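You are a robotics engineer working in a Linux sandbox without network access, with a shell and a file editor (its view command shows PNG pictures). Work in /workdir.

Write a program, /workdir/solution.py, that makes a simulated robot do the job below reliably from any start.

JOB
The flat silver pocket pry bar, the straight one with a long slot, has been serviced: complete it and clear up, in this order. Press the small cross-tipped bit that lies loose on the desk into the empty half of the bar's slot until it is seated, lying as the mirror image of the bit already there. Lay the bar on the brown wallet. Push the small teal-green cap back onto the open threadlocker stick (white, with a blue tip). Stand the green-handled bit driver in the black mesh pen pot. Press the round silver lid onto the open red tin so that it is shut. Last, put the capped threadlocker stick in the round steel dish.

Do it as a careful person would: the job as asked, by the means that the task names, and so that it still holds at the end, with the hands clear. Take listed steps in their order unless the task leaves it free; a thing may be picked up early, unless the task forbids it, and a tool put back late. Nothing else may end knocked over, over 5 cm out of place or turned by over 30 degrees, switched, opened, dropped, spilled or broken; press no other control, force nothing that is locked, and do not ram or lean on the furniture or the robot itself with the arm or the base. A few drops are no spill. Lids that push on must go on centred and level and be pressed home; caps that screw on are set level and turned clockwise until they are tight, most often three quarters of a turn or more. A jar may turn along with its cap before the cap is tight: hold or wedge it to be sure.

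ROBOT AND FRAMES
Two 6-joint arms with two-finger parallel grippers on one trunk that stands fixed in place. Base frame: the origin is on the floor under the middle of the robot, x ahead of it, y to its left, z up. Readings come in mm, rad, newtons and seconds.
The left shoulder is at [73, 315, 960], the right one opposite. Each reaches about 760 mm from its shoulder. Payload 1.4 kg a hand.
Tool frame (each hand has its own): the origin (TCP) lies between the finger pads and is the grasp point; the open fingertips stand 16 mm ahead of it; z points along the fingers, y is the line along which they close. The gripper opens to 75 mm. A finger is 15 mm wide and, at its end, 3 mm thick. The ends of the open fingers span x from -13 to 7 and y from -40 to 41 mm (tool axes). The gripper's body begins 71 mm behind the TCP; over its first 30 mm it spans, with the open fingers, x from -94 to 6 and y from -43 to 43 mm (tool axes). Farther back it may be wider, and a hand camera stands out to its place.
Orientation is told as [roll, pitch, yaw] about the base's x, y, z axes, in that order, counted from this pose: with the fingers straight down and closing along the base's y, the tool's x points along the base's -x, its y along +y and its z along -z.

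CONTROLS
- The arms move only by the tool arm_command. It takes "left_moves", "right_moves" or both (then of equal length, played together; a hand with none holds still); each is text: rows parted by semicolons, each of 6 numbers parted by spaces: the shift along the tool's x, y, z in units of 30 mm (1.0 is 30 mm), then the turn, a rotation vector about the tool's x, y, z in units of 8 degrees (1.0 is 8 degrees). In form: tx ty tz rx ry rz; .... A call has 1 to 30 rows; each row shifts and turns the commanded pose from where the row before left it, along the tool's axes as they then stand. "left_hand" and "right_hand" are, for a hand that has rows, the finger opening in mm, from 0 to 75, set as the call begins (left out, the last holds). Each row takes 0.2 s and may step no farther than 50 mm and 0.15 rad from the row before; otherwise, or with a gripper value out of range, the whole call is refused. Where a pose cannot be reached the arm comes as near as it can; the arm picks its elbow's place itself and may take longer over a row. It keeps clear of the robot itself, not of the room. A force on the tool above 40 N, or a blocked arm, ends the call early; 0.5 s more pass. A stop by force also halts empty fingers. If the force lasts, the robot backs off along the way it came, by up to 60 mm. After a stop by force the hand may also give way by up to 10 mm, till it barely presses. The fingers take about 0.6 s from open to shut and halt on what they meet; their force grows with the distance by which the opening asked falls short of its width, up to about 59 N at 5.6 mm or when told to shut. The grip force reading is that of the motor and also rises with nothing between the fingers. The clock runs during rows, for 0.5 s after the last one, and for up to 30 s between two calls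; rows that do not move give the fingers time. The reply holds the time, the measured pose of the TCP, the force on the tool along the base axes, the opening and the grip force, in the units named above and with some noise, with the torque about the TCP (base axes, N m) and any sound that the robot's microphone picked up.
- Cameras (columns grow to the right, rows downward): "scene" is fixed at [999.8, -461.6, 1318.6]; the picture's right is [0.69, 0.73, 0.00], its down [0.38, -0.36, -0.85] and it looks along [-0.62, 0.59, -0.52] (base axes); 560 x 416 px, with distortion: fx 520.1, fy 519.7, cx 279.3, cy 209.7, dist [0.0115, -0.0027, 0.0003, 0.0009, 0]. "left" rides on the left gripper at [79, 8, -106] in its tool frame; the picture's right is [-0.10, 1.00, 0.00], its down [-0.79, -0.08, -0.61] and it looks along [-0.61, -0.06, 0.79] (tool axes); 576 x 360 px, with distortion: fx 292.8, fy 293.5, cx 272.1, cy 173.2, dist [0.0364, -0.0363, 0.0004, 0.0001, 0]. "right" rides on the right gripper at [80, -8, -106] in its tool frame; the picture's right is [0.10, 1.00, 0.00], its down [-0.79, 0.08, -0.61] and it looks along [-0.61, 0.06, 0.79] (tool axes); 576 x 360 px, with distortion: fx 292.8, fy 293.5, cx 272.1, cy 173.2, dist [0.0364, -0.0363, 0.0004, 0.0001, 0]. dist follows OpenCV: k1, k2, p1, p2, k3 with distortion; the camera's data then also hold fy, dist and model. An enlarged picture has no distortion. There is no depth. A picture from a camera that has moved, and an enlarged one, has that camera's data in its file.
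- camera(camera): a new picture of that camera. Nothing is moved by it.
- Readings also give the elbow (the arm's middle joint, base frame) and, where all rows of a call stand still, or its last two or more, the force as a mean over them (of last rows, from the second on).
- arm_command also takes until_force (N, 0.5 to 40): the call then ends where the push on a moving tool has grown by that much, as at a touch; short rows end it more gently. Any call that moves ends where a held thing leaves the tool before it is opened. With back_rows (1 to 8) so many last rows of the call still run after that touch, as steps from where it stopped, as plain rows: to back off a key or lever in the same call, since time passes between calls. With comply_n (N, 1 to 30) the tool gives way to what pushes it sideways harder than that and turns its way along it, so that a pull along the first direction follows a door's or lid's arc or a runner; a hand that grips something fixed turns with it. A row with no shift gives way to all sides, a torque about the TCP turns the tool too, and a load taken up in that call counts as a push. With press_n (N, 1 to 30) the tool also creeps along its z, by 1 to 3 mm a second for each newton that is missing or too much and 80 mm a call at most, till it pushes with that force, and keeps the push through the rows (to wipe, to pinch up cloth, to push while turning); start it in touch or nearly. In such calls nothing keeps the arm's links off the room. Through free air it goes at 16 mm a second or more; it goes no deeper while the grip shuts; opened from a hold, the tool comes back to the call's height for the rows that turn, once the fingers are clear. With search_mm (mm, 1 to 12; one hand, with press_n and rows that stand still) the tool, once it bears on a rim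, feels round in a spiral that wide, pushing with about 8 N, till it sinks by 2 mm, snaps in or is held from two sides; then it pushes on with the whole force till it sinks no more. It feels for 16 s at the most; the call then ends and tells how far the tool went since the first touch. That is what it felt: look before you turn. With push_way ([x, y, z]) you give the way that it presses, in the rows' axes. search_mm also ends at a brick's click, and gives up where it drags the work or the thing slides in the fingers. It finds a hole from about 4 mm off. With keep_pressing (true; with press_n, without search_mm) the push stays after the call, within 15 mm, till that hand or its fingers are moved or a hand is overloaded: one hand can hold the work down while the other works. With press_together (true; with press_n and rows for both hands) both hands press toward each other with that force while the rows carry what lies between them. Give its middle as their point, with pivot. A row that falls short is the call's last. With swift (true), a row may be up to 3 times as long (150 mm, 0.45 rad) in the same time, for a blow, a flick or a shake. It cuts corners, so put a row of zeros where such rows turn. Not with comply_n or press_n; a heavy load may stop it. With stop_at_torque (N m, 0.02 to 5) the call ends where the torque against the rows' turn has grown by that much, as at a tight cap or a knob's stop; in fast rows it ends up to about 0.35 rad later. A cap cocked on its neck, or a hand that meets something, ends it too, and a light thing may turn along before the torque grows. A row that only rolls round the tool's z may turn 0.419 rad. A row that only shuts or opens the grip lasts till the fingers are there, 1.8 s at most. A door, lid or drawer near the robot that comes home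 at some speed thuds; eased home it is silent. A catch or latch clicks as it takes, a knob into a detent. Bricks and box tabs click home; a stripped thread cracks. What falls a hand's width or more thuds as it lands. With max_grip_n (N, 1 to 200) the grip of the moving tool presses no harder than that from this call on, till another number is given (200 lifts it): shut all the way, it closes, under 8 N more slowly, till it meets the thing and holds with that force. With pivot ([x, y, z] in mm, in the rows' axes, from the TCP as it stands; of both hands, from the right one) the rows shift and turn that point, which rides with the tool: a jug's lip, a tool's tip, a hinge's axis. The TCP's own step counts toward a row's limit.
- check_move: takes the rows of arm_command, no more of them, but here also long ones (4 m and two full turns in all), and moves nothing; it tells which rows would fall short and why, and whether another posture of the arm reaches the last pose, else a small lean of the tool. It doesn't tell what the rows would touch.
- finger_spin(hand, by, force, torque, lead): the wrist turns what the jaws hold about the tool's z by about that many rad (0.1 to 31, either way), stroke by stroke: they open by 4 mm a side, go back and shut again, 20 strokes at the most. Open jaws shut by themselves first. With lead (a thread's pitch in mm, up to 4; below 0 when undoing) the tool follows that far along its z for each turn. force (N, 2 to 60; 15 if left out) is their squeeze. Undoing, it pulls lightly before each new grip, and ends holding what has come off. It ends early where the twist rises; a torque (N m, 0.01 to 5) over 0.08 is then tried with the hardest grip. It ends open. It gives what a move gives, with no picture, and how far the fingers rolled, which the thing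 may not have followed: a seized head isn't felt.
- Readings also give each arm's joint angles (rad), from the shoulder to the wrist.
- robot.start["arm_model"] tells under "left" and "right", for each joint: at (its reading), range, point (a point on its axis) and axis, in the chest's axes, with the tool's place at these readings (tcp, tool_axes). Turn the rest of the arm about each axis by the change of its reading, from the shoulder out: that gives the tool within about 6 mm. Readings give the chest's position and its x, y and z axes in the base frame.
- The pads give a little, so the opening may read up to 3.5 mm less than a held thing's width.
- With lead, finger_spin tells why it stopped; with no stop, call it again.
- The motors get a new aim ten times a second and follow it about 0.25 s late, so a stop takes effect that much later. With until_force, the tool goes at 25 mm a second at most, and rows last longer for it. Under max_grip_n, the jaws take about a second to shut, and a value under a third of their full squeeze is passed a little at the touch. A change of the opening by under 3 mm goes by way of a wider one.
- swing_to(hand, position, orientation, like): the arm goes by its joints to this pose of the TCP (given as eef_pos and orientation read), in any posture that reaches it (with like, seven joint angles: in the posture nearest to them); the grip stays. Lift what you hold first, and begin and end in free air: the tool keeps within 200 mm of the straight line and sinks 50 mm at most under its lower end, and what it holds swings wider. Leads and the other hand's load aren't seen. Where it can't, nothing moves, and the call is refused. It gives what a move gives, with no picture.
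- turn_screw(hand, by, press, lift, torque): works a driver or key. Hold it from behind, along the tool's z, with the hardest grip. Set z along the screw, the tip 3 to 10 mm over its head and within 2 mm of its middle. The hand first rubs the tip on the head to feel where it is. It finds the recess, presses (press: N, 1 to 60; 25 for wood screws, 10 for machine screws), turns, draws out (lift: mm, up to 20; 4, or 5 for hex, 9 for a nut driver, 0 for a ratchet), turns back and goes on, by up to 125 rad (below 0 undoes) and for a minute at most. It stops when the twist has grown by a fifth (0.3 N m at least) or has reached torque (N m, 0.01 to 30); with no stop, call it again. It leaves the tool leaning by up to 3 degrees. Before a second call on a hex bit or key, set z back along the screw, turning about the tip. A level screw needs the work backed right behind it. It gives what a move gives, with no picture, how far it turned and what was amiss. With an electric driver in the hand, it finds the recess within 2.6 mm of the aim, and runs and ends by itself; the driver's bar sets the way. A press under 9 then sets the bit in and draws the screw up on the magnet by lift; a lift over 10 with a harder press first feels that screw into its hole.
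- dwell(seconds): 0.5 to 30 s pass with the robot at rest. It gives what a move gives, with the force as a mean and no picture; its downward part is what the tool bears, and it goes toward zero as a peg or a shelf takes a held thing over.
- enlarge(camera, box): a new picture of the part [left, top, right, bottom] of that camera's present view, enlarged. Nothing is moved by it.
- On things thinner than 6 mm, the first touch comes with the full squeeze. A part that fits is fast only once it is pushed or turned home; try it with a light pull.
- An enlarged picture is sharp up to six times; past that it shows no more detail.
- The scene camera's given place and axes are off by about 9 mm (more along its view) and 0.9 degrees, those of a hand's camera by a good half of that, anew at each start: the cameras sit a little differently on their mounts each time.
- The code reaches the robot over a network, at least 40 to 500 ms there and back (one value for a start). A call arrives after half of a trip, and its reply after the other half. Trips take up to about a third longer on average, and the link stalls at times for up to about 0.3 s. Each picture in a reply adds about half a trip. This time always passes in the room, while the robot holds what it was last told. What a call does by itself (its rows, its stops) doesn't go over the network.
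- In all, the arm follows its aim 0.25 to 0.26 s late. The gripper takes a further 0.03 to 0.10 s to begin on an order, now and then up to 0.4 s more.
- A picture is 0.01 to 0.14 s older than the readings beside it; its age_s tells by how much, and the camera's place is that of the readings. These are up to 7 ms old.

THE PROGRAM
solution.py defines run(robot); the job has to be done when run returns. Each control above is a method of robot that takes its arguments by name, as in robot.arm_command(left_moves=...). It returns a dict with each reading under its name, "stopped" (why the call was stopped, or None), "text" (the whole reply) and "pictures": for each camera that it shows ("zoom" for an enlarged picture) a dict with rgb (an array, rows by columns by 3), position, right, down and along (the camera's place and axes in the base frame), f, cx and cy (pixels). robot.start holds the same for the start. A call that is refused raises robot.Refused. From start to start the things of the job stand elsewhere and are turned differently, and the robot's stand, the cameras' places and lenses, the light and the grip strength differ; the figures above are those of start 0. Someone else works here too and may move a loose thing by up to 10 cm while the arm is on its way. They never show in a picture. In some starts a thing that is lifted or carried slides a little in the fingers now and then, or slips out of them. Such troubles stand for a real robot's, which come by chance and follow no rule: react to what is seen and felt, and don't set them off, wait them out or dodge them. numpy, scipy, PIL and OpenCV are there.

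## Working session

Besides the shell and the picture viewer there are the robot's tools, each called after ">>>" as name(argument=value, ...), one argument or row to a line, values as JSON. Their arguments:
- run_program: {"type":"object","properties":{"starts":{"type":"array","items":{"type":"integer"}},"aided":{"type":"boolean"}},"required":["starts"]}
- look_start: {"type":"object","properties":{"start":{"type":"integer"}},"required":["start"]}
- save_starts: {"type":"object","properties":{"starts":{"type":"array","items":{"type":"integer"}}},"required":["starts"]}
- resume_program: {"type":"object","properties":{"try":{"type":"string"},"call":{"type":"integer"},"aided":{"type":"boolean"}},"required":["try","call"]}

Start 0 reads:
clock: 0.0
left_eef_pos: [263.0, 594.0, 885.2]
left_orientation: [0.018, 0.002, 0.002]
left_wrist_force: [0.2, 1.0, 0.1]
left_torque: [-0.01, 0.0, -0.04]
left_width: 74.9
left_grasp_force: 0.1
left_joint angles: [-0.866, 0.468, 0.0, 1.627, 1.037, 1.583, -0.864]
left_elbow: [148.2, 406.8, 1198.9]
right_eef_pos: [397.1, -300.6, 884.0]
right_orientation: [0.009, 0.002, 0.0]
right_wrist_force: [-0.5, -1.1, -0.8]
right_torque: [0.01, 0.02, 0.01]
right_width: 75.0
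right_grasp_force: 0.0
right_joint angles: [-0.005, 0.468, 0.0, 1.63, 1.045, 1.562, -0.005]
right_elbow: [198.2, -301.2, 1198.2]
chest position: [0.0, -0.0, 959.9]
chest axes: [[1.0, 0.0, 0.0], [0.0, 1.0, 0.0], [0.0, 0.0, 1.0]]
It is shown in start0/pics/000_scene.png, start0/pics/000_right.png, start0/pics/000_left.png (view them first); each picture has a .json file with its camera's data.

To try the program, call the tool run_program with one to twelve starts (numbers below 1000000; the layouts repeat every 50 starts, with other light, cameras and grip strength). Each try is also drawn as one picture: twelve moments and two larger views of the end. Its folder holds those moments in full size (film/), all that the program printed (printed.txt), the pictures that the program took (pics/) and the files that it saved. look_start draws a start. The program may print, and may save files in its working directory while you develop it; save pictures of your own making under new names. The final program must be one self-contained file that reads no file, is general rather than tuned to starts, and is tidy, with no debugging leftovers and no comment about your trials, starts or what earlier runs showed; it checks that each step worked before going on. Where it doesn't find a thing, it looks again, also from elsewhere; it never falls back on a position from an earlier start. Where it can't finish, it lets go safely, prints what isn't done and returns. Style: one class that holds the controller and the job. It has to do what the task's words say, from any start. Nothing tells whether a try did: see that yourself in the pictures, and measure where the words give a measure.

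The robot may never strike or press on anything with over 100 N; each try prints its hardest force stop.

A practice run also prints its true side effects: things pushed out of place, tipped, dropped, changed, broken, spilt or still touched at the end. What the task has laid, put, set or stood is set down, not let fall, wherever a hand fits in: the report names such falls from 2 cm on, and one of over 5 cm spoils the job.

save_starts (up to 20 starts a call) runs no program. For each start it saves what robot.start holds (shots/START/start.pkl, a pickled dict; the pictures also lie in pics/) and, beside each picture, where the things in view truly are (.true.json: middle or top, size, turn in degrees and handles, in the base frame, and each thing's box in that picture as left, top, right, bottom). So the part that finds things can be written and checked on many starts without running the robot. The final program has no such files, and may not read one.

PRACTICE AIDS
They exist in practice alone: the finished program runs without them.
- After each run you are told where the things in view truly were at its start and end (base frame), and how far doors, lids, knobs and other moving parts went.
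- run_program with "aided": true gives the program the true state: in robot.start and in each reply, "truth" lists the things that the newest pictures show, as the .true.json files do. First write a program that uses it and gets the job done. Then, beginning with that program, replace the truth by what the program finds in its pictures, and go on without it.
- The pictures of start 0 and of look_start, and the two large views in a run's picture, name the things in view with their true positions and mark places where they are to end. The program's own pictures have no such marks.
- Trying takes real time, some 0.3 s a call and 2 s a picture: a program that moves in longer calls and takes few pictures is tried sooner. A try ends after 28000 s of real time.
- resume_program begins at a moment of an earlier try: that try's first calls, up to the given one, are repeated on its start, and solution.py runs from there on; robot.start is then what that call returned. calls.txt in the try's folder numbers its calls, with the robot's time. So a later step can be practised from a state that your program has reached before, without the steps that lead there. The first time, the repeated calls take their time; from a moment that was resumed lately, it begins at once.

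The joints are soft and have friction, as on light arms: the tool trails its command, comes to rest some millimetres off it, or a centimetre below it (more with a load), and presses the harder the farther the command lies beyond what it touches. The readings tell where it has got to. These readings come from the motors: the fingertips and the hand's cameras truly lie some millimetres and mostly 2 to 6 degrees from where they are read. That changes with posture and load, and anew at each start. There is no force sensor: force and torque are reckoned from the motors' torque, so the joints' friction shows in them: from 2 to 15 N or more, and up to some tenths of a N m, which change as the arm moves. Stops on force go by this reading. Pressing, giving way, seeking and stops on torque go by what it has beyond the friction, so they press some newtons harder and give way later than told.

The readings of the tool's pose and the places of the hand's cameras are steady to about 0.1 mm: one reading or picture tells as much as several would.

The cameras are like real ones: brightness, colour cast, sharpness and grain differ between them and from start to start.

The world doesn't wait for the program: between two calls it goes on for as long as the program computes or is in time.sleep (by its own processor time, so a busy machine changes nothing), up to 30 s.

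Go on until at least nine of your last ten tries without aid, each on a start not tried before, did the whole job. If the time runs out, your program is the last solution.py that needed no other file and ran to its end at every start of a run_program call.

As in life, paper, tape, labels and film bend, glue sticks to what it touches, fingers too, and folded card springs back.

```bash
cd /workdir; ls -laR . | head -50; cat start0/pics/*.json; nproc; free -g; python3 -c "import cv2, scipy, numpy; print(cv2.__version__, scipy.__version__, numpy.__version__)"; pip list 2>/dev/null
```

```text
.:
total 16
drwxr-xr-x  4 agent agent 4096 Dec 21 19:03 .
drwxr-xr-x 22 root  root  4096 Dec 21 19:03 ..
drwxr-xr-x  2 agent agent 4096 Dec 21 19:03 pics
drwxr-xr-x  3 agent agent 4096 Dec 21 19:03 start0

./pics:
total 8
drwxr-xr-x 2 agent agent 4096 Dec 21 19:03 .
drwxr-xr-x 4 agent agent 4096 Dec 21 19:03 ..

./start0:
total 12
drwxr-xr-x 3 agent agent 4096 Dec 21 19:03 .
drwxr-xr-x 4 agent agent 4096 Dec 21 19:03 ..
drwxr-xr-x 2 agent agent 4096 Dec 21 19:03 pics

./start0/pics:
total 816
drwxr-xr-x 2 agent agent   4096 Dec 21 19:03 .
drwxr-xr-x 3 agent agent   4096 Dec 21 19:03 ..
-rw-r--r-- 1 agent agent    274 Jan  1  1970 000_left.json
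-rw-r--r-- 1 agent agent 233828 Jan  1  1970 000_left.png
-rw-r--r-- 1 agent agent    272 Jan  1  1970 000_right.json
-rw-r--r-- 1 agent agent 274139 Jan  1  1970 000_right.png
-rw-r--r-- 1 agent agent    273 Jan  1  1970 000_scene.json
-rw-r--r-- 1 agent agent 303027 Jan  1  1970 000_scene.png
{"position": [183.9, 600.0, 992.2], "right": [0.0955, 0.9953, 0.0173], "down": [0.7879, -0.0862, 0.6098], "along": [0.6084, -0.0446, -0.7924], "f": 292.8, "cx": 272.1, "cy": 173.2, "fy": 293.5, "dist": [0.0364, -0.0363, 0.0004, 0.0001, 0], "model": "radial", "age_s": 0.026}{"position": [317.6, -308.8, 990.8], "right": [-0.0965, 0.9952, 0.0087], "down": [0.7872, 0.071, 0.6126], "along": [0.6091, 0.066, -0.7904], "f": 292.8, "cx": 272.1, "cy": 173.2, "fy": 293.5, "dist": [0.0364, -0.0363, 0.0004, 0.0001, 0], "model": "radial", "age_s": 0.041}{"position": [999.8, -461.6, 1318.6], "right": [0.6855, 0.7281, 0.0], "down": [0.3778, -0.3556, -0.8549], "along": [-0.6224, 0.586, -0.5188], "f": 520.1, "cx": 279.3, "cy": 209.7, "fy": 519.7, "dist": [0.0115, -0.0027, 0.0003, 0.0009, 0], "model": "radial", "age_s": 0.069}2
               total        used        free      shared  buff/cache   available
Mem:               3           0           3           0           0           3
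Swap:              0           0           0
4.12.0 1.16.1 2.3.5
```

View /workdir/start0/pics/000_scene.png

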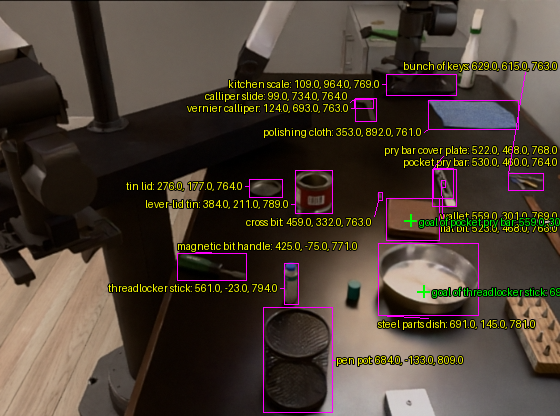

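View /workdir/start0/pics/000_right.png

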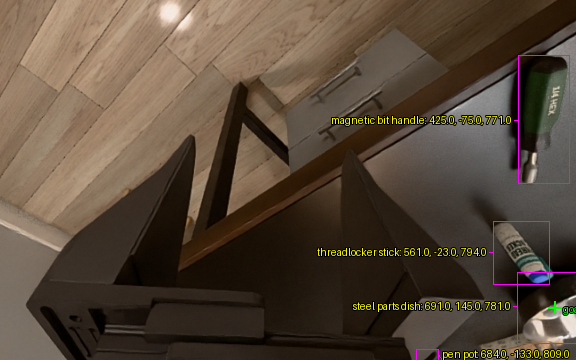

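View /workdir/start0/pics/000_left.png

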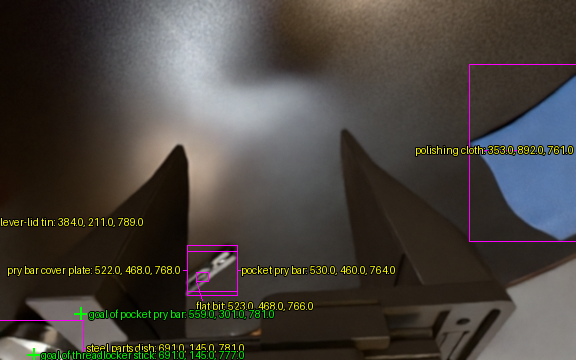

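>>> save_starts(
  starts=[0,1,2,3,4,5,6,7,8,9,10,11,12,13,14,15,16,17,18,19],
)

```text
shots/0: start.pkl, pics/000_scene.true.json, pics/000_right.true.json, pics/000_left.true.json
shots/1: start.pkl, pics/000_scene.true.json, pics/000_right.true.json, pics/000_left.true.json
shots/2: start.pkl, pics/000_scene.true.json, pics/000_right.true.json, pics/000_left.true.json
shots/3: start.pkl, pics/000_scene.true.json, pics/000_right.true.json, pics/000_left.true.json
shots/4: start.pkl, pics/000_scene.true.json, pics/000_right.true.json, pics/000_left.true.json
shots/5: start.pkl, pics/000_scene.true.json, pics/000_right.true.json, pics/000_left.true.json
shots/6: start.pkl, pics/000_scene.true.json, pics/000_right.true.json, pics/000_left.true.json
shots/7: start.pkl, pics/000_scene.true.json, pics/000_right.true.json, pics/000_left.true.json
shots/8: start.pkl, pics/000_scene.true.json, pics/000_right.true.json, pics/000_left.true.json
shots/9: start.pkl, pics/000_scene.true.json, pics/000_right.true.json, pics/000_left.true.json
shots/10: start.pkl, pics/000_scene.true.json, pics/000_right.true.json, pics/000_left.true.json
shots/11: start.pkl, pics/000_scene.true.json, pics/000_right.true.json, pics/000_left.true.json
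shots/12: start.pkl, pics/000_scene.true.json, pics/000_right.true.json, pics/000_left.true.json
shots/13: start.pkl, pics/000_scene.true.json, pics/000_right.true.json, pics/000_left.true.json
shots/14: start.pkl, pics/000_scene.true.json, pics/000_right.true.json, pics/000_left.true.json
shots/15: start.pkl, pics/000_scene.true.json, pics/000_right.true.json, pics/000_left.true.json
shots/16: start.pkl, pics/000_scene.true.json, pics/000_right.true.json, pics/000_left.true.json
shots/17: start.pkl, pics/000_scene.true.json, pics/000_right.true.json, pics/000_left.true.json
shots/18: start.pkl, pics/000_scene.true.json, pics/000_right.true.json, pics/000_left.true.json
shots/19: start.pkl, pics/000_scene.true.json, pics/000_right.true.json, pics/000_left.true.json
```

```bash
cd /workdir; ls -R shots/0; cat shots/0/pics/000_scene.true.json; python3 -c "
import pickle
s=pickle.load(open('shots/0/start.pkl','rb'))
for k,v in s.items():
    if k=='pictures':
        for c,p in v.items(): print(c,{a:(b if a!='rgb' else b.shape) for a,b in p.items()})
    else: print(k,':',v)
"
```

```text
shots/0:
pics
start.pkl

shots/0/pics:
000_left.json
000_left.png
000_left.true.json
000_right.json
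000_right.png
000_right.true.json
000_scene.json
000_scene.png
000_scene.true.json
{"time_s": 0.0, "things": [{"name": "pocket pry bar", "centre": [530.0, 460.0, 764.0], "size": [156.0, 18.0, 7.0], "yaw": -47.0, "tilt": 0, "foot_top_z": [760.0, 767.0], "box": [432, 169, 456, 206]}, {"name": "wallet", "centre": [559.0, 301.0, 769.0], "size": [110.0, 92.0, 18.0], "yaw": 126.0, "tilt": 0, "foot_top_z": [760.0, 778.0], "box": [386, 198, 439, 240]}, {"name": "threadlocker stick", "centre": [561.0, -23.0, 794.0], "size": [20.0, 20.0, 68.0], "yaw": -52.0, "tilt": 0, "foot_top_z": [760.0, 828.0], "box": [284, 263, 298, 304]}, {"name": "magnetic bit handle", "centre": [425.0, -75.0, 771.0], "size": [122.0, 26.0, 23.0], "yaw": 25.0, "tilt": 0, "foot_top_z": [760.0, 783.0], "box": [177, 253, 246, 280]}, {"name": "pen pot", "centre": [684.0, -133.0, 809.0], "size": [80.0, 80.0, 98.0], "yaw": -46.0, "tilt": 0, "foot_top_z": [760.0, 858.0], "box": [263, 307, 332, 412]}, {"name": "lever-lid tin", "centre": [384.0, 211.0, 789.0], "size": [75.0, 73.0, 58.0], "yaw": -51.0, "tilt": 0, "foot_top_z": [760.0, 817.0], "box": [295, 170, 332, 213]}, {"name": "steel parts dish", "centre": [691.0, 145.0, 781.0], "size": [150.0, 146.0, 42.0], "yaw": 147.0, "tilt": 0, "foot_top_z": [760.0, 802.0], "box": [378, 243, 478, 315]}, {"name": "vernier calliper", "centre": [124.0, 693.0, 763.0], "size": [164.0, 47.0, 3.0], "yaw": -45.0, "tilt": 1, "foot_top_z": [760.0, 767.0], "box": [355, 98, 376, 121]}, {"name": "calliper slide", "centre": [99.0, 734.0, 764.0], "moves": "slides", "axis": [0.71, -0.71, -0.02], "now": -0.0, "shut_open": [0.0, 100.0], "box": [354, 99, 373, 108]}, {"name": "pry bar cover plate", "centre": [522.0, 468.0, 768.0], "size": [132.0, 18.0, 2.0], "yaw": -47.0, "tilt": 0, "foot_top_z":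 [767.0, 770.0], "box": [433, 168, 453, 198]}, {"name": "flat bit", "centre": [523.0, 468.0, 766.0], "size": [25.0, 7.0, 6.0], "yaw": -47.0, "tilt": 0, "foot_top_z": [762.0, 769.0], "box": [441, 180, 445, 187]}, {"name": "polishing cloth", "centre": [353.0, 892.0, 761.0], "corners": [[485.0, 892.0, 762.0], [346.0, 1028.0, 762.0], [207.0, 888.0, 761.0], [346.0, 752.0, 761.0]], "top_z": 763.0, "box": [428, 100, 518, 129]}, {"name": "cross bit", "centre": [459.0, 332.0, 763.0], "size": [25.0, 7.0, 6.0], "yaw": -45.0, "tilt": 0, "foot_top_z": [760.0, 766.0], "box": [378, 192, 382, 200]}, {"name": "bunch of keys", "centre": [629.0, 615.0, 763.0], "size": [70.0, 64.0, 7.0], "yaw": -15.0, "tilt": 0, "foot_top_z": [760.0, 767.0], "box": [508, 173, 543, 190]}, {"name": "kitchen scale", "centre": [109.0, 964.0, 769.0], "size": [170.0, 220.0, 18.0], "yaw": -43.0, "tilt": 0, "foot_top_z": [760.0, 778.0], "box": [386, 74, 456, 95]}, {"name": "tin lid", "centre": [276.0, 177.0, 764.0], "size": [70.0, 68.0, 7.0], "yaw": -45.0, "tilt": 0, "foot_top_z": [760.0, 767.0], "box": [249, 179, 282, 197]}]}stopped : None
text : clock: 0.0
left_eef_pos: [263.0, 594.0, 885.2]
left_orientation: [0.018, 0.002, 0.002]
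left_wrist_force: [0.2, 1.0, 0.1]
left_torque: [-0.01, 0.0, -0.04]
left_width: 74.9
left_grasp_force: 0.1
left_joint angles: [-0.866, 0.468, 0.0, 1.627, 1.037, 1.583, -0.864]
left_elbow: [148.2, 406.8, 1198.9]
right_eef_pos: [397.1, -300.6, 884.0]
right_orientation: [0.009, 0.002, 0.0]
right_wrist_force: [-0.5, -1.1, -0.8]
right_torque: [0.01, 0.02, 0.01]
right_width: 75.0
right_grasp_force: 0.0
right_joint angles: [-0.005, 0.468, 0.0, 1.63, 1.045, 1.562, -0.005]
right_elbow: [198.2, -301.2, 1198.2]
chest position: [0.0, -0.0, 959.9]
chest axes: [[1.0, 0.0, 0.0], [0.0, 1.0, 0.0], [0.0, 0.0, 1.0]]
clock : 0.0
left_eef_pos : [263.0, 594.0, 885.2]
left_orientation : [0.018, 0.002, 0.002]
left_wrist_force : [0.2, 1.0, 0.1]
left_torque : [-0.01, 0.0, -0.04]
left_width : 74.9
left_grasp_force : 0.1
left_joint angles : [-0.866, 0.468, 0.0, 1.627, 1.037, 1.583, -0.864]
left_elbow : [148.2, 406.8, 1198.9]
right_eef_pos : [397.1, -300.6, 884.0]
right_orientation : [0.009, 0.002, 0.0]
right_wrist_force : [-0.5, -1.1, -0.8]
right_torque : [0.01, 0.02, 0.01]
right_width : 75.0
right_grasp_force : 0.0
right_joint angles : [-0.005, 0.468, 0.0, 1.63, 1.045, 1.562, -0.005]
right_elbow : [198.2, -301.2, 1198.2]
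chest position : [0.0, -0.0, 959.9]
chest axes : [[1.0, 0.0, 0.0], [0.0, 1.0, 0.0], [0.0, 0.0, 1.0]]
scene {'position': array([ 999.8, -461.6, 1318.6]), 'right': array([0.6855, 0.7281, 0.    ]), 'down': array([ 0.3778, -0.3556, -0.8549]), 'along': array([-0.6224,  0.586 , -0.5188]), 'f': 520.1, 'cx': 279.3, 'cy': 209.7, 'fy': 519.7, 'dist': array([ 0.0115, -0.0027,  0.0003,  0.0009,  0.    ]), 'model': 'radial', 'age_s': 0.069, 'rgb': (416, 560, 3)}
right {'position': array([ 317.6, -308.8,  990.8]), 'right': array([-0.0965,  0.9952,  0.0087]), 'down': array([0.7872, 0.071 , 0.6126]), 'along': array([ 0.6091,  0.066 , -0.7904]), 'f': 292.8, 'cx': 272.1, 'cy': 173.2, 'fy': 293.5, 'dist': array([ 0.0364, -0.0363,  0.0004,  0.0001,  0.    ]), 'model': 'radial', 'age_s': 0.041, 'rgb': (360, 576, 3)}
left {'position': array([183.9, 600. , 992.2]), 'right': array([0.0955, 0.9953, 0.0173]), 'down': array([ 0.7879, -0.0862,  0.6098]), 'along': array([ 0.6084, -0.0446, -0.7924]), 'f': 292.8, 'cx': 272.1, 'cy': 173.2, 'fy': 293.5, 'dist': array([ 0.0364, -0.0363,  0.0004,  0.0001,  0.    ]), 'model': 'radial', 'age_s': 0.026, 'rgb': (360, 576, 3)}
arm_model : {'left': {'at': [-0.86638, 0.46705, 0.0, 1.6263, 1.03638, 1.58389, -0.86429], 'range': [[-2.58309, 3.01942], [-1.53589, 2.05949], [0.0, 0.0], [0.03491, 3.05433], [-1.53589, 1.53589], [0.03491, 3.10669], [-2.05949, 2.05949]], 'point': [[60.0, 300.0, -40.9], [73.0, 315.2, 0.0], [73.0, 315.2, 0.0], [150.0, 405.8, 235.7], [306.8, 590.4, 165.4], [333.0, 621.2, 91.9], [307.3, 591.7, 56.1]], 'axis': [[0.0, 0.0, -1.0], [-0.762, 0.6476, 0.0], [0.0, 0.0, 0.0], [-0.762, 0.6476, 0.0], [-0.762, 0.6476, 0.0], [0.6475, 0.7619, 0.0118], [0.0023, -0.0175, 0.9998]], 'slides': [False, False, False, False, False, False, False], 'tcp': [263.0, 593.9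, -74.8], 'tool_axes': [[-1.0, -0.0021, 0.0023], [-0.0021, 0.9998, 0.0175], [-0.0023, 0.0175, -0.9998]]}, 'right': {'at': [-0.00506, 0.4681, 0.0, 1.62926, 1.04528, 1.56224, -0.00454], 'range': [[-2.58309, 3.01942], [-1.53589, 2.05949], [0.0, 0.0], [0.03491, 3.05433], [-1.53589, 1.53589], [0.03491, 3.10669], [-2.05949, 2.05949]], 'point': [[60.0, -300.0, -40.9], [80.0, -300.1, 0.0], [80.0, -300.1, 0.0], [199.1, -300.7, 235.6], [441.1, -301.9, 164.3], [480.5, -302.1, 90.3], [441.0, -301.6, 55.0]], 'axis': [[0.0, 0.0, 1.0], [0.005, 1.0, 0.0], [0.0, 0.0, 0.0], [0.005, 1.0, 0.0], [0.005, 1.0, 0.0], [-1.0, 0.005, 0.0011], [-0.001, 0.0086, -1.0]], 'slides': [False, False, False, False, False, False, False], 'tcp': [396.8, -300.5, -75.9], 'tool_axes': [[-1.0, 0.0005, 0.001], [0.0005, 1.0, 0.0086], [-0.001, 0.0086, -1.0]]}}
```

>>> save_starts(
  starts=[20,21,22,23,24,25,26,27,28,29,30,31,32,33,34,35,36,37,38,39],
)

```text
shots/20: start.pkl, pics/000_scene.true.json, pics/000_right.true.json, pics/000_left.true.json
shots/21: start.pkl, pics/000_scene.true.json, pics/000_right.true.json, pics/000_left.true.json
shots/22: start.pkl, pics/000_scene.true.json, pics/000_right.true.json, pics/000_left.true.json
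shots/23: start.pkl, pics/000_scene.true.json, pics/000_right.true.json, pics/000_left.true.json
shots/24: start.pkl, pics/000_scene.true.json, pics/000_right.true.json, pics/000_left.true.json
shots/25: start.pkl, pics/000_scene.true.json, pics/000_right.true.json, pics/000_left.true.json
shots/26: start.pkl, pics/000_scene.true.json, pics/000_right.true.json, pics/000_left.true.json
shots/27: start.pkl, pics/000_scene.true.json, pics/000_right.true.json, pics/000_left.true.json
shots/28: start.pkl, pics/000_scene.true.json, pics/000_right.true.json, pics/000_left.true.json
shots/29: start.pkl, pics/000_scene.true.json, pics/000_right.true.json, pics/000_left.true.json
shots/30: start.pkl, pics/000_scene.true.json, pics/000_right.true.json, pics/000_left.true.json
shots/31: start.pkl, pics/000_scene.true.json, pics/000_right.true.json, pics/000_left.true.json
shots/32: start.pkl, pics/000_scene.true.json, pics/000_right.true.json, pics/000_left.true.json
shots/33: start.pkl, pics/000_scene.true.json, pics/000_right.true.json, pics/000_left.true.json
shots/34: start.pkl, pics/000_scene.true.json, pics/000_right.true.json, pics/000_left.true.json
shots/35: start.pkl, pics/000_scene.true.json, pics/000_right.true.json, pics/000_left.true.json
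shots/36: start.pkl, pics/000_scene.true.json, pics/000_right.true.json, pics/000_left.true.json
shots/37: start.pkl, pics/000_scene.true.json, pics/000_right.true.json, pics/000_left.true.json
shots/38: start.pkl, pics/000_scene.true.json, pics/000_right.true.json, pics/000_left.true.json
shots/39: start.pkl, pics/000_scene.true.json, pics/000_right.true.json, pics/000_left.true.json
```

```bash
cd /workdir; mkdir -p dev view; cat > dev/mont.py <<'E'
import pickle,numpy as np,cv2,sys
def load(i): return pickle.load(open(f'/workdir/shots/{i}/start.pkl','rb'))
a=int(sys.argv[1]);cam=sys.argv[2] if len(sys.argv)>2 else 'scene'
ims=[]
for i in range(a,a+9):
    im=load(i)['pictures'][cam]['rgb'][:,:,::-1].copy()
    cv2.putText(im,str(i),(5,20),0,0.7,(0,255,255),2)
    ims.append(im)
cv2.imwrite('/workdir/view/m.png',np.vstack([np.hstack(ims[r*3:r*3+3]) for r in range(3)]))
E
python3 dev/mont.py 0
python3 - <<'E'
import json,pickle
import collections
D=collections.defaultdict(list)
for i in range(40):
    th={}
    for c in ['scene','left','right']:
        for t in json.load(open(f'/workdir/shots/{i}/pics/000_{c}.true.json'))['things']: th[t['name']]=t
    s=pickle.load(open(f'/workdir/shots/{i}/start.pkl','rb'))
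    for n,t in th.items(): D[n].append((i,t))
    print(i,s['left_eef_pos'],s['right_eef_pos'],s['pictures']['scene']['position'],s['pictures']['scene']['along'],s['pictures']['scene']['f'],s['chest position'])
for n,l in D.items():
    print(n,len(l))
E
```

```text
0 [263.0, 594.0, 885.2] [397.1, -300.6, 884.0] [ 999.8 -461.6 1318.6] [-0.6224  0.586  -0.5188] 520.1 [0.0, -0.0, 959.9]
1 [396.8, 300.8, 885.1] [397.5, -299.6, 883.9] [1142.4 -500.3 1294.8] [-0.6785  0.5227 -0.5162] 497.3 [-0.0, 0.0, 960.0]
2 [399.8, 300.7, 889.6] [397.3, -297.9, 884.7] [ 859.  -677.3 1141.8] [-0.5253  0.7983 -0.2945] 558.2 [-0.2, -0.0, 959.8]
3 [396.7, 300.3, 885.7] [397.2, -301.2, 884.6] [1085.  -427.7 1275.8] [-0.7255  0.4763 -0.4968] 544.7 [-0.1, -0.0, 960.2]
4 [284.9, 575.9, 889.6] [394.2, -299.9, 884.7] [1182.1 -416.8 1226.6] [-0.7827  0.4752 -0.4019] 558.2 [-0.0, -0.2, 960.0]
5 [398.1, 298.0, 884.8] [397.3, -299.6, 884.3] [1216.6  -28.9 1130.2] [-0.9597  0.0504 -0.2765] 558.2 [-0.1, 0.1, 959.9]
6 [399.3, 300.5, 884.8] [397.5, -299.7, 882.7] [ 961.6  604.3 1252.2] [-0.5517 -0.6775 -0.4864] 435.7 [0.0, 0.1, 960.0]
7 [398.3, 303.2, 885.9] [397.7, -303.1, 884.5] [ 966.3 -609.1 1223.4] [-0.5876  0.6737 -0.4481] 515.5 [0.1, -0.1, 959.9]
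8 [399.6, 299.8, 892.3] [400.8, -301.0, 889.0] [1465.6 -775.6 1160. ] [-0.7668  0.6119 -0.1938] 558.2 [-0.0, 0.2, 960.1]
9 [398.2, 301.0, 885.6] [398.2, -303.3, 884.4] [ 845.1 -651.  1286.8] [-0.3493  0.8114 -0.4687] 558.2 [-0.0, -0.2, 960.0]
10 [398.0, 299.2, 885.5] [399.2, -301.0, 884.6] [1271.9 -663.6 1376.2] [-0.7121  0.5664 -0.415 ] 558.2 [0.0, -0.2, 960.1]
11 [397.4, 302.6, 885.9] [397.6, -300.0, 884.5] [ 954.3 -525.  1224.1] [-0.5564  0.7194 -0.4157] 558.2 [-0.1, -0.1, 959.9]
12 [292.9, 569.1, 888.0] [398.0, -299.2, 884.3] [1128.3 -544.8 1118.8] [-0.7194  0.651  -0.2422] 540.3 [-0.1, -0.3, 960.1]
13 [285.2, 577.4, 888.2] [397.4, -299.8, 884.5] [1317.6 -696.9 1449.8] [-0.6316  0.6245 -0.4594] 558.2 [-0.1, 0.1, 960.1]
14 [398.6, 299.3, 884.5] [399.1, -299.1, 884.3] [ 948.4 -686.2 1100.8] [-0.5607  0.7987 -0.2182] 558.2 [-0.1, 0.0, 960.0]
15 [396.8, 298.2, 885.3] [397.0, -303.0, 884.4] [1290.6  -15.3 1149. ] [-0.9412  0.0045 -0.3377] 501.3 [0.2, 0.1, 960.2]
16 [300.1, 561.2, 888.2] [393.5, -299.4, 884.5] [ 877.8 -594.2 1174.8] [-0.5053  0.7965 -0.332 ] 510.5 [0.0, 0.1, 959.9]
17 [396.2, 303.1, 886.6] [397.8, -300.6, 884.5] [1040.2 -511.5 1163.4] [-0.6894  0.6452 -0.3294] 521.7 [-0.1, 0.0, 960.0]
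18 [397.6, 301.2, 885.9] [394.0, -300.5, 884.7] [ 817.4 -710.1 1210.1] [-0.4501  0.8154 -0.364 ] 558.2 [0.0, 0.1, 960.1]
19 [398.0, 299.5, 886.3] [398.1, -299.2, 884.5] [1263.7 -173.9 1248.4] [-0.8619  0.1719 -0.4771] 492.4 [0.0, -0.2, 960.0]
20 [397.8, 302.6, 885.7] [399.0, -302.5, 884.7] [1248.3 -161.6 1280. ] [-0.8514  0.1251 -0.5094] 540.4 [0.0, -0.0, 960.0]
21 [397.7, 299.2, 885.6] [398.0, -300.8, 884.8] [1159.7 -294.  1249.8] [-0.8191  0.3287 -0.4701] 555.6 [0.3, 0.0, 960.0]
22 [397.1, 300.0, 884.8] [398.0, -300.5, 884.3] [  51.2  787.3 1197.8] [ 0.31   -0.8751 -0.3717] 543.9 [0.3, -0.1, 960.1]
23 [278.8, 579.6, 887.4] [398.4, -299.7, 884.4] [1231.  -205.1 1087.7] [-0.9352  0.2803 -0.2163] 540.1 [-0.2, -0.1, 960.0]
24 [293.6, 569.5, 888.0] [394.1, -300.6, 884.8] [ 712.  -740.8 1283.8] [-0.1597  0.8819 -0.4435] 558.2 [-0.0, 0.2, 959.8]
25 [292.3, 572.5, 888.5] [397.9, -300.9, 884.8] [1224.9  -85.2 1269. ] [-0.8414  0.1607 -0.516 ] 498.6 [0.1, -0.2, 960.1]
26 [399.4, 298.6, 885.6] [397.8, -303.0, 884.7] [ 747.2 -836.6 1112.8] [-0.2328  0.936  -0.2639] 547.5 [0.1, -0.0, 960.0]
27 [398.2, 302.0, 885.5] [394.1, -299.6, 884.7] [ 972.2 -633.4 1252.7] [-0.4778  0.7761 -0.4116] 558.2 [-0.0, 0.0, 960.1]
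28 [395.9, 299.4, 886.9] [398.2, -299.5, 884.3] [1260.6  -51.7 1105.3] [-0.9713  0.0629 -0.2294] 558.2 [0.2, 0.0, 960.1]
29 [396.9, 302.5, 885.1] [397.2, -299.7, 884.4] [1196.8 -254.6 1195.4] [-0.8786  0.2669 -0.3961] 540.2 [-0.1, -0.2, 960.1]
30 [397.9, 297.8, 885.7] [397.3, -300.1, 884.2] [1190.4 -405.9 1246.3] [-0.7847  0.4265 -0.4499] 558.2 [0.2, -0.1, 960.0]
31 [398.0, 300.5, 885.1] [398.0, -299.5, 884.4] [1217.1   10.  1099. ] [-0.9651 -0.0427 -0.2583] 496.9 [-0.1, -0.1, 959.9]
32 [397.5, 303.4, 885.2] [398.0, -299.7, 884.5] [1237.8 -358.2 1117.1] [-0.8805  0.3816 -0.2811] 510.0 [-0.1, 0.0, 960.1]
33 [397.6, 300.6, 885.4] [397.9, -299.5, 884.0] [ 931.9 -573.6 1188.5] [-0.548   0.7684 -0.3304] 558.2 [0.0, 0.2, 960.1]
34 [299.4, 562.4, 887.6] [394.6, -300.5, 884.4] [1266.4 -853.9 1202.7] [-0.6331  0.7384 -0.2322] 558.2 [0.1, 0.1, 960.0]
35 [397.0, 299.8, 887.1] [395.8, -299.7, 885.1] [1168.5 -298.9 1222.7] [-0.8372  0.3107 -0.4501] 532.6 [-0.1, -0.0, 960.0]
36 [300.9, 561.0, 887.2] [396.5, -302.6, 884.4] [ 843.4 -688.2 1156.2] [-0.4243  0.8589 -0.2867] 558.2 [-0.0, 0.0, 960.1]
37 [287.8, 576.3, 889.2] [394.5, -300.0, 884.7] [1222.8 -876.4 1173.1] [-0.6205  0.7572 -0.2039] 558.2 [-0.1, 0.1, 960.0]
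38 [313.8, 550.2, 886.1] [399.6, -300.9, 884.4] [1275.6 -269.  1181.5] [-0.888   0.3186 -0.3317] 558.2 [0.0, -0.1, 959.8]
39 [393.0, 300.0, 890.6] [397.4, -302.1, 884.4] [1094.7 -493.1 1197.8] [-0.7136  0.5938 -0.3716] 543.9 [-0.2, -0.1, 960.1]
pocket pry bar 40
wallet 40
threadlocker stick 40
magnetic bit handle 40
pen pot 40
lever-lid tin 40
steel parts dish 40
vernier calliper 19
calliper slide 12
pry bar cover plate 40
flat bit 34
polishing cloth 12
cross bit 40
bunch of keys 24
kitchen scale 12
tin lid 35
socket-end screw 23
notch screw 21
threadlocker cap 38
left cross screw 4
right cross screw 3
screw test block 4
marker pen 2
tip-end screw 20
wristwatch 10
left slotted screw 2
right slotted screw 1
pencil 1
coin 1
```

View /workdir/view/m.png

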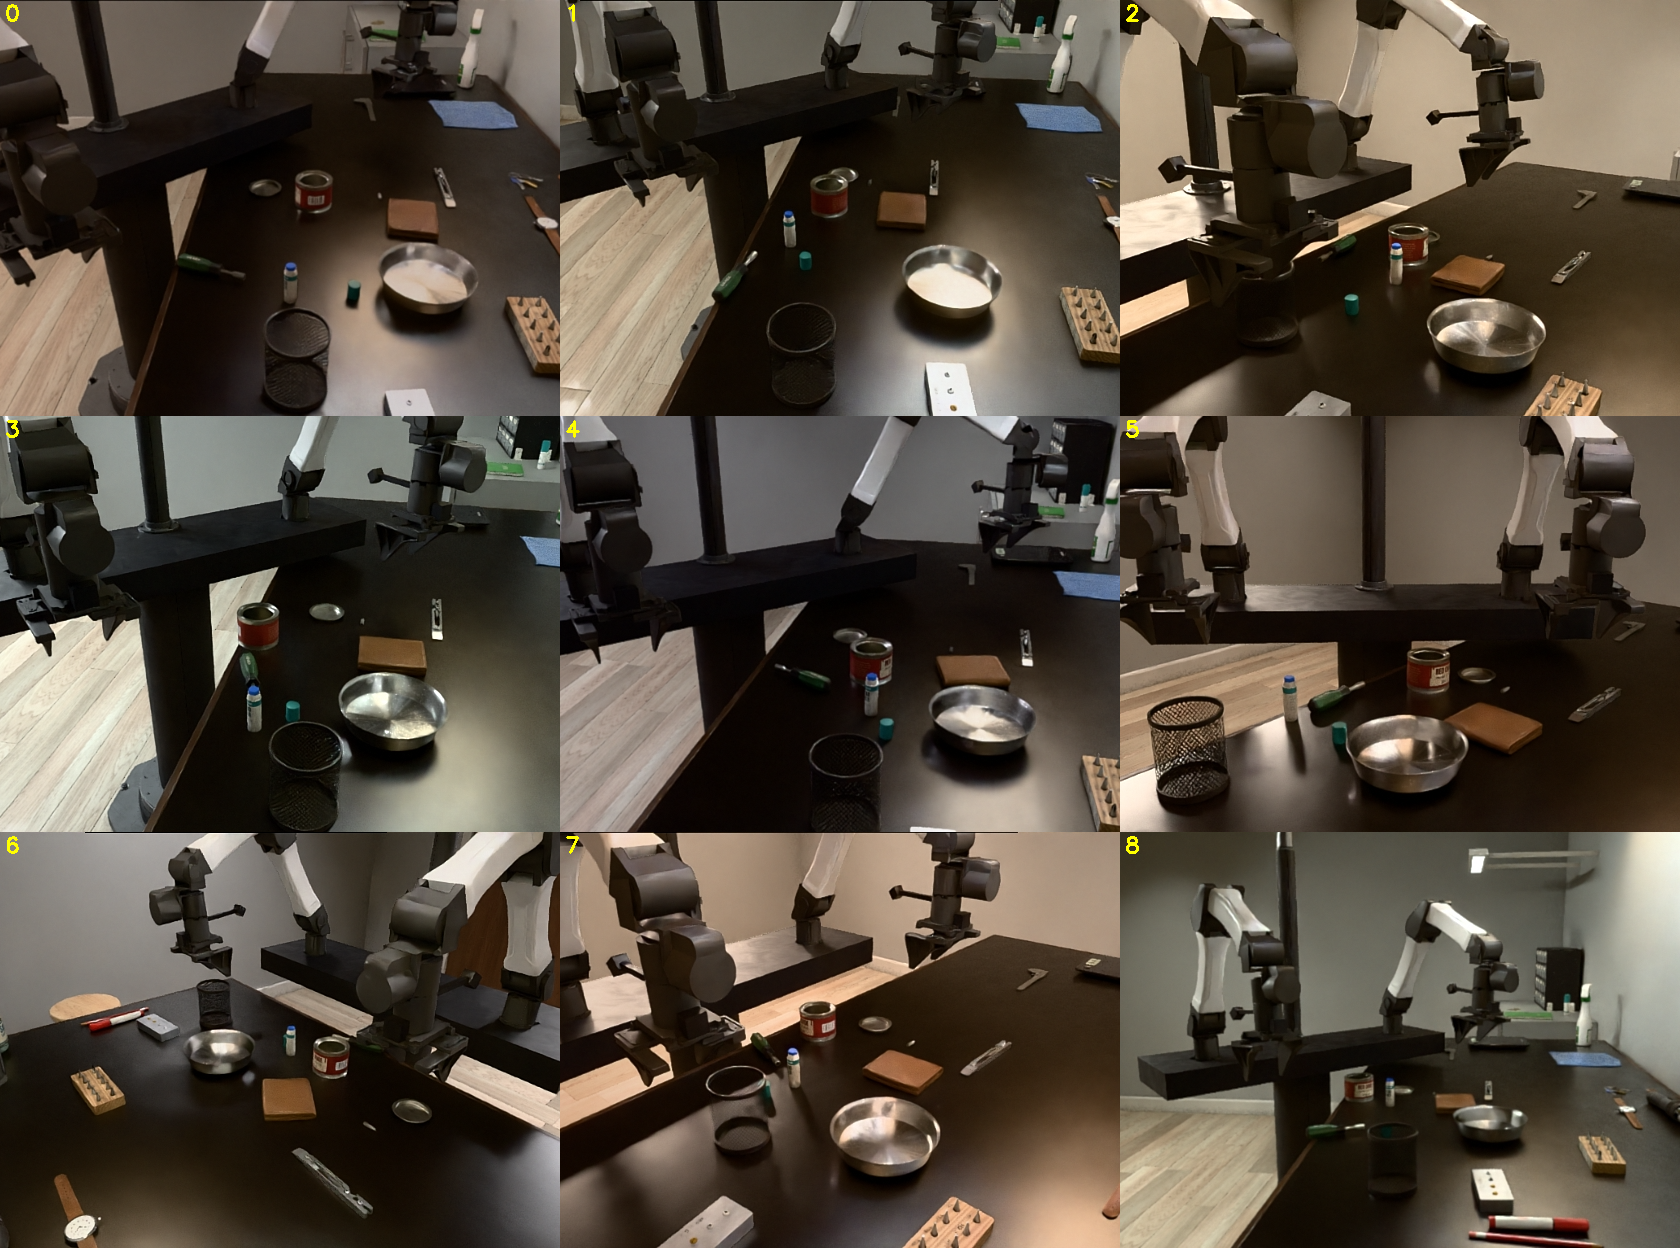

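```bash
cd /workdir; python3 - <<'E'
import json,pickle
import collections, numpy as np, cv2
D=collections.defaultdict(list)
for i in range(40):
    th={}
    for c in ['scene','left','right']:
        for t in json.load(open(f'/workdir/shots/{i}/pics/000_{c}.true.json'))['things']: th[t['name']]=t
    for n,t in th.items(): D[n].append((i,t))
names=['pocket pry bar','cross bit','wallet','threadlocker stick','threadlocker cap','magnetic bit handle','pen pot','lever-lid tin','tin lid','steel parts dish']
print('   '+' | '.join(n[-14:].ljust(14) for n in names))
for i in range(40):
    r=[]
    for n in names:
        t=dict(D[n]).get(i)
        r.append('%4d %4d %4d'%(t['centre'][0],t['centre'][1],t['yaw']) if t else ' '*14)
    print('%2d '%i+' | '.join(r))
for n,l in D.items():
    print(n, set(tuple(t.get('size',[])) for i,t in l), set(tuple(t.get('foot_top_z',[])) for i,t in l), set(t.get('tilt') for i,t in l))
for n in ['socket-end screw','notch screw','tip-end screw','flat bit','pry bar cover plate','pocket pry bar']:
    print(dict(D[n]).get(6))
im=np.full((1400,1100,3),255,np.uint8)
cols=[(0,0,0),(255,0,255),(0,100,200),(255,0,0),(180,180,0),(0,160,0),(100,100,100),(0,0,255),(0,200,255),(200,150,150)]
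for n,c in zip(names,cols):
    for i,t in D[n]:
        x,y=t['centre'][:2]; cv2.circle(im,(int(x),int(800-y)),4,c,-1)
    cv2.putText(im,n,(int(x),int(800-y)),0,0.6,c,1)
for s in (300,-300): cv2.circle(im,(60,800-s),10,(0,0,0),2); cv2.circle(im,(60,800-s),650,(200,200,200),1)
cv2.imwrite('view/lay.png',im)
E
```

```text
   pocket pry bar | cross bit      | wallet         | adlocker stick | readlocker cap | tic bit handle | pen pot        | lever-lid tin  | tin lid        | eel parts dish
 0  530  460  -47 |  459  332  -45 |  559  301  126 |  561  -23  -52 |                |  425  -75   25 |  684 -133  -46 |  384  211  -51 |  276  177  -45 |  691  145  147
 1  475  263  -47 |  404  136  -45 |  540  106  -45 |  498 -127  -94 |  567 -140  -45 |  530 -249  123 |  764 -274 -175 |  437    3 -152 |  346  106  -45 |  761   -1  156
 2  618  250  -92 |  477  210  -90 |  487  106  -87 |  393   24  -92 |  397 -100  -90 |  232   65  -80 |  339 -214 -104 |  352  125  130 |  320  230  -90 |  609  -93   95
 3  482  340  -47 |  411  213  -45 |  536  168 -133 |  562 -121  -33 |  573  -63  -45 |  466  -68  -24 |  718 -148 -175 |  357   12 -128 |  346  177  -45 |  664   42  165
 4  541  400  -47 |  470  272  -45 |  564  233   58 |  571   12  -28 |  632   -4  -45 |  423  -30 -159 |  751 -151  -26 |  468   83  130 |                |  705  110 -125
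 5  412  341  -47 |  341  214  -45 |  491  156   43 |  431 -137  -91 |  503  -62  -45 |  370  -69  139 |  606 -231  -53 |  309   84  139 |  276  177  -45 |  591   24   42
 6  601  300  -92 |  461  260  -90 |  524  115 -126 |  402  -15  -95 |                |  258   53  -68 |  441 -260   34 |  378   83   71 |  370  280  -90 |  543  -81  -15
 7  616  200  -92 |  476  160  -90 |  531   51 -176 |  410  -95  -37 |  396 -150  -90 |  291  -55  -21 |  457 -246  -43 |  304   75  -21 |  370  180  -90 |  632 -136  123
 8  494  282  -47 |  423  154  -45 |  535  121  139 |  429    7    7 |  585 -122  -45 |  516 -202   71 |  786 -260   79 |  325  -13   88 |  346  106  -45 |  721   40 -108
 9  460  248  -47 |  390  121  -45 |  610  153   25 |  470  -36  -49 |  552 -155  -45 |  434 -178  160 |  602 -230   65 |  380  -25   68 |  311   71  -45 |  711  -25 -148
10  424  353  -47 |  352  225  -45 |  451  185   55 |  479   18   13 |  515  -51  -45 |  366  -61  110 |  698 -117  -22 |  392   61    7 |  276  177  -45 |  633   69  120
11  453  383  -47 |  383  255  -45 |  618  293   18 |  540 -114 -152 |  545  -21  -45 |  338  -49  136 |  578 -220   80 |  401   28   57 |  240  141  -45 |  670   42  145
12  514  373  -47 |  443  245  -45 |  670  312  -39 |  520   -7  162 |  606  -30  -45 |  458  -91   59 |  738 -210 -145 |  484   93  -35 |  311  141  -45 |  670   57  -48
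13  557  416  -47 |  486  289  -45 |  579  231  -45 |  612  -27  -51 |  649   13  -45 |  501    7   59 |  673 -215 -169 |  435  107   97 |  311  141  -45 |  760  100 -137
14  486  345  -47 |  416  218  -45 |  565  199 -104 |  389   -8   57 |  578  -58  -45 |  494  -40 -163 |  665 -252    6 |  401   97   28 |  276  106  -45 |  639   47   41
15  460  319  -47 |  389  191  -45 |  525  161  -45 |  571 -129  113 |  552  -85  -45 |  432 -119  177 |  677 -250 -155 |  363    9 -133 |  311  141  -45 |  706   93  160
16  502  361  -47 |  431  233  -45 |  671  302   16 |  452  -39 -162 |  594  -42  -45 |  495 -137 -116 |  585 -197   81 |  480   49 -172 |                |  699   59 -130
17  484  342  -47 |  413  215  -45 |  642  274  -30 |  501    6  -21 |  576  -61  -45 |  531 -148  -17 |  699 -177  109 |  373    1  -90 |  276  106  -45 |  676   55 -139
18  409  338  -47 |  338  211  -45 |  474  181  -45 |  459 -107  -75 |  501  -65  -45 |  382  -93  139 |  694 -210   61 |  353   74  -77 |  276  177  -45 |  614  105  139
19  475  263  -47 |  404  136  -45 |  564  122 -123 |  466 -158   11 |  567 -140  -45 |  396  -59 -106 |  646 -206  135 |  284   24  -60 |  346  106  -45 |  732   23  171
20  499  286  -47 |  427  158  -45 |  619  159 -138 |  395 -118   36 |  590 -117  -45 |  459  -78  -66 |  665 -316  108 |  448   71  -53 |  346  106  -45 |  704   11   29
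21  483  342  -47 |  412  214  -45 |  523  173 -142 |  400    9  101 |  574  -62  -45 |  441 -155  158 |  654 -199 -117 |  402  103  138 |  276  106  -45 |  687   84  -23
22  577  200  -92 |  436  160  -90 |  548   35 -150 |  385 -100  -60 |  356 -150  -90 |  262  -79  -87 |  408 -259 -122 |  258   94    0 |  370  180  -90 |  602 -157 -112
23  458  387  -47 |  387  260  -45 |  465  220 -141 |  460   49 -153 |  550  -16  -45 |  533 -103 -135 |  607 -154 -107 |  356   93  -30 |                |  668  105   55
24  518  376  -47 |  447  249  -45 |  583  219  -45 |  490   95 -149 |  610  -27  -45 |  519 -190    7 |  649 -226   23 |  427   41 -124 |  311  141  -45 |  723   98   49
25  527  385  -47 |  456  258  -45 |  541  207  140 |  512   11  135 |  619  -18  -45 |  447  -73 -123 |  554 -121    9 |  386   51  112 |                |  735   61   47
26  459  247  -47 |  388  120  -45 |  524   90  -45 |  535  -92  -24 |  551 -156  -45 |  434 -160  135 |  643 -386   44 |  418  -15   53 |  311   71  -45 |  715  -47 -101
27  535  322  -47 |  463  194  -45 |  550  129  135 |  461 -124 -160 |  626  -81  -45 |  530 -157   75 |  650 -204  -70 |  414    4  134 |  311   71  -45 |  750    1  -68
28  465  324  -47 |  395  197  -45 |  530  167  -45 |  515   22   55 |  557  -79  -45 |  471 -103  -53 |  617 -249 -102 |  400    8  114 |  311  141  -45 |  614   62  -45
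29  470  257  -47 |  399  130  -45 |  532   90   27 |  529 -178  122 |  561 -146  -45 |  482 -136 -156 |  634 -273 -171 |  412  -44   -5 |  346  106  -45 |  683   16  -50
30  498  286  -47 |  427  158  -45 |  563  129  -45 |  542  -48 -151 |  590 -117  -45 |  461 -124   58 |  680 -325  -27 |  373  -28  -15 |  346  106  -45 |  725   13 -177
31  431  289  -47 |  359  161  -45 |  524  120  179 |  538 -151 -107 |  522 -115  -45 |  469 -214  122 |  575 -276  -41 |  355   27  -10 |  276  106  -45 |  639  -21  -60
32  506  293  -47 |  434  165  -45 |  583  175 -136 |  396  -31  149 |  597 -110  -45 |  446 -137  105 |  629 -304  -56 |  505    4   46 |  346  106  -45 |  731  -51  114
33  428  357  -47 |  357  230  -45 |  450  186 -176 |  462  -34    4 |  520  -46  -45 |  429 -128  -72 |  677 -106  157 |  362  -16  155 |  276  177  -45 |  599   74   54
34  595  383  -47 |  523  255  -45 |  612  218  -38 |  598  -70  -11 |  686  -21  -45 |  525  -71  -38 |  715 -173   69 |  508   78  -29 |  346  106  -45 |  742  120  -45
35  469  257  -47 |  397  129  -45 |  563  106   26 |  488 -151  155 |  560 -147  -45 |  453 -182  -45 |  611 -228   85 |  501  -22  139 |  346  106  -45 |  700  -11  -41
36  524  383  -47 |  453  255  -45 |  624  252   25 |  496 -102   28 |  615  -21  -45 |  392 -106  -54 |  642 -191  101 |  430   59   66 |                |  680   87   37
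37  554  412  -47 |  482  284  -45 |  573  248  -31 |  571  -33   23 |  645    8  -45 |  448    8  -15 |  717 -144   80 |  515   83  -50 |  311  141  -45 |  692  102  132
38  552  339  -47 |  480  211  -45 |  657  220  -61 |  628 -107  -74 |  643  -64  -45 |  490 -124   59 |  700 -194  -23 |  455   22 -126 |  346  106  -45 |  692   35   44
39  485  351  -47 |  414  223  -45 |  531  190 -145 |  554 -108 -137 |  576  -53  -45 |  471 -168  106 |  654 -172 -173 |  453   44  140 |  346  106  -45 |  718   32   85
pocket pry bar {(156.0, 18.0, 7.0)} {(760.0, 767.0)} {0}
wallet {(110.0, 92.0, 18.0)} {(760.0, 778.0)} {0}
threadlocker stick {(20.0, 20.0, 68.0)} {(760.0, 828.0)} {0}
magnetic bit handle {(122.0, 26.0, 23.0)} {(760.0, 783.0)} {0}
pen pot {(80.0, 80.0, 98.0)} {(760.0, 858.0)} {0}
lever-lid tin {(75.0, 73.0, 58.0)} {(760.0, 817.0)} {0}
steel parts dish {(150.0, 146.0, 42.0)} {(760.0, 802.0)} {0}
vernier calliper {(164.0, 47.0, 3.0)} {(760.0, 767.0)} {1}
calliper slide {()} {()} {None}
pry bar cover plate {(132.0, 18.0, 2.0)} {(767.0, 770.0)} {0}
flat bit {(25.0, 7.0, 6.0)} {(762.0, 769.0)} {0}
polishing cloth {()} {()} {None}
cross bit {(25.0, 7.0, 6.0)} {(760.0, 766.0)} {0}
bunch of keys {(70.0, 64.0, 7.0)} {(760.0, 767.0)} {0}
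kitchen scale {(170.0, 220.0, 18.0)} {(760.0, 778.0)} {0}
tin lid {(70.0, 68.0, 7.0)} {(760.0, 767.0)} {0}
socket-end screw {(7.0, 7.0, 9.0)} {(763.0, 772.0)} {0}
notch screw {(7.0, 7.0, 9.0)} {(763.0, 772.0)} {0}
threadlocker cap {(21.0, 20.0, 24.0)} {(760.0, 784.0)} {0}
left cross screw {(8.0, 8.0, 11.0)} {(772.0, 783.0)} {0}
right cross screw {(8.0, 8.0, 11.0)} {(772.0, 783.0)} {0}
screw test block {(110.0, 50.0, 20.0)} {(760.0, 780.0)} {0}
marker pen {(135.0, 20.0, 18.0)} {(760.0, 778.0)} {0}
tip-end screw {(7.0, 7.0, 9.0)} {(763.0, 772.0)} {0}
wristwatch {(235.0, 40.0, 10.0)} {(759.0, 771.0)} {1}
left slotted screw {(8.0, 8.0, 11.0)} {(772.0, 783.0)} {0}
right slotted screw {(8.0, 8.0, 11.0)} {(772.0, 783.0)} {0}
pencil {(172.0, 8.0, 8.0)} {(760.0, 768.0)} {0}
coin {(24.0, 24.0, 2.0)} {(760.0, 762.0)} {0}
None
None
None
{'name': 'flat bit', 'centre': [601.0, 311.0, 766.0], 'size': [25.0, 7.0, 6.0], 'yaw': -92.0, 'tilt': 0, 'foot_top_z': [762.0, 769.0]}
{'name': 'pry bar cover plate', 'centre': [601.0, 312.0, 768.0], 'size': [132.0, 18.0, 2.0], 'yaw': -92.0, 'tilt': 0, 'foot_top_z': [767.0, 770.0]}
{'name': 'pocket pry bar', 'centre': [601.0, 300.0, 764.0], 'size': [156.0, 18.0, 7.0], 'yaw': -92.0, 'tilt': 0, 'foot_top_z': [760.0, 767.0]}
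```

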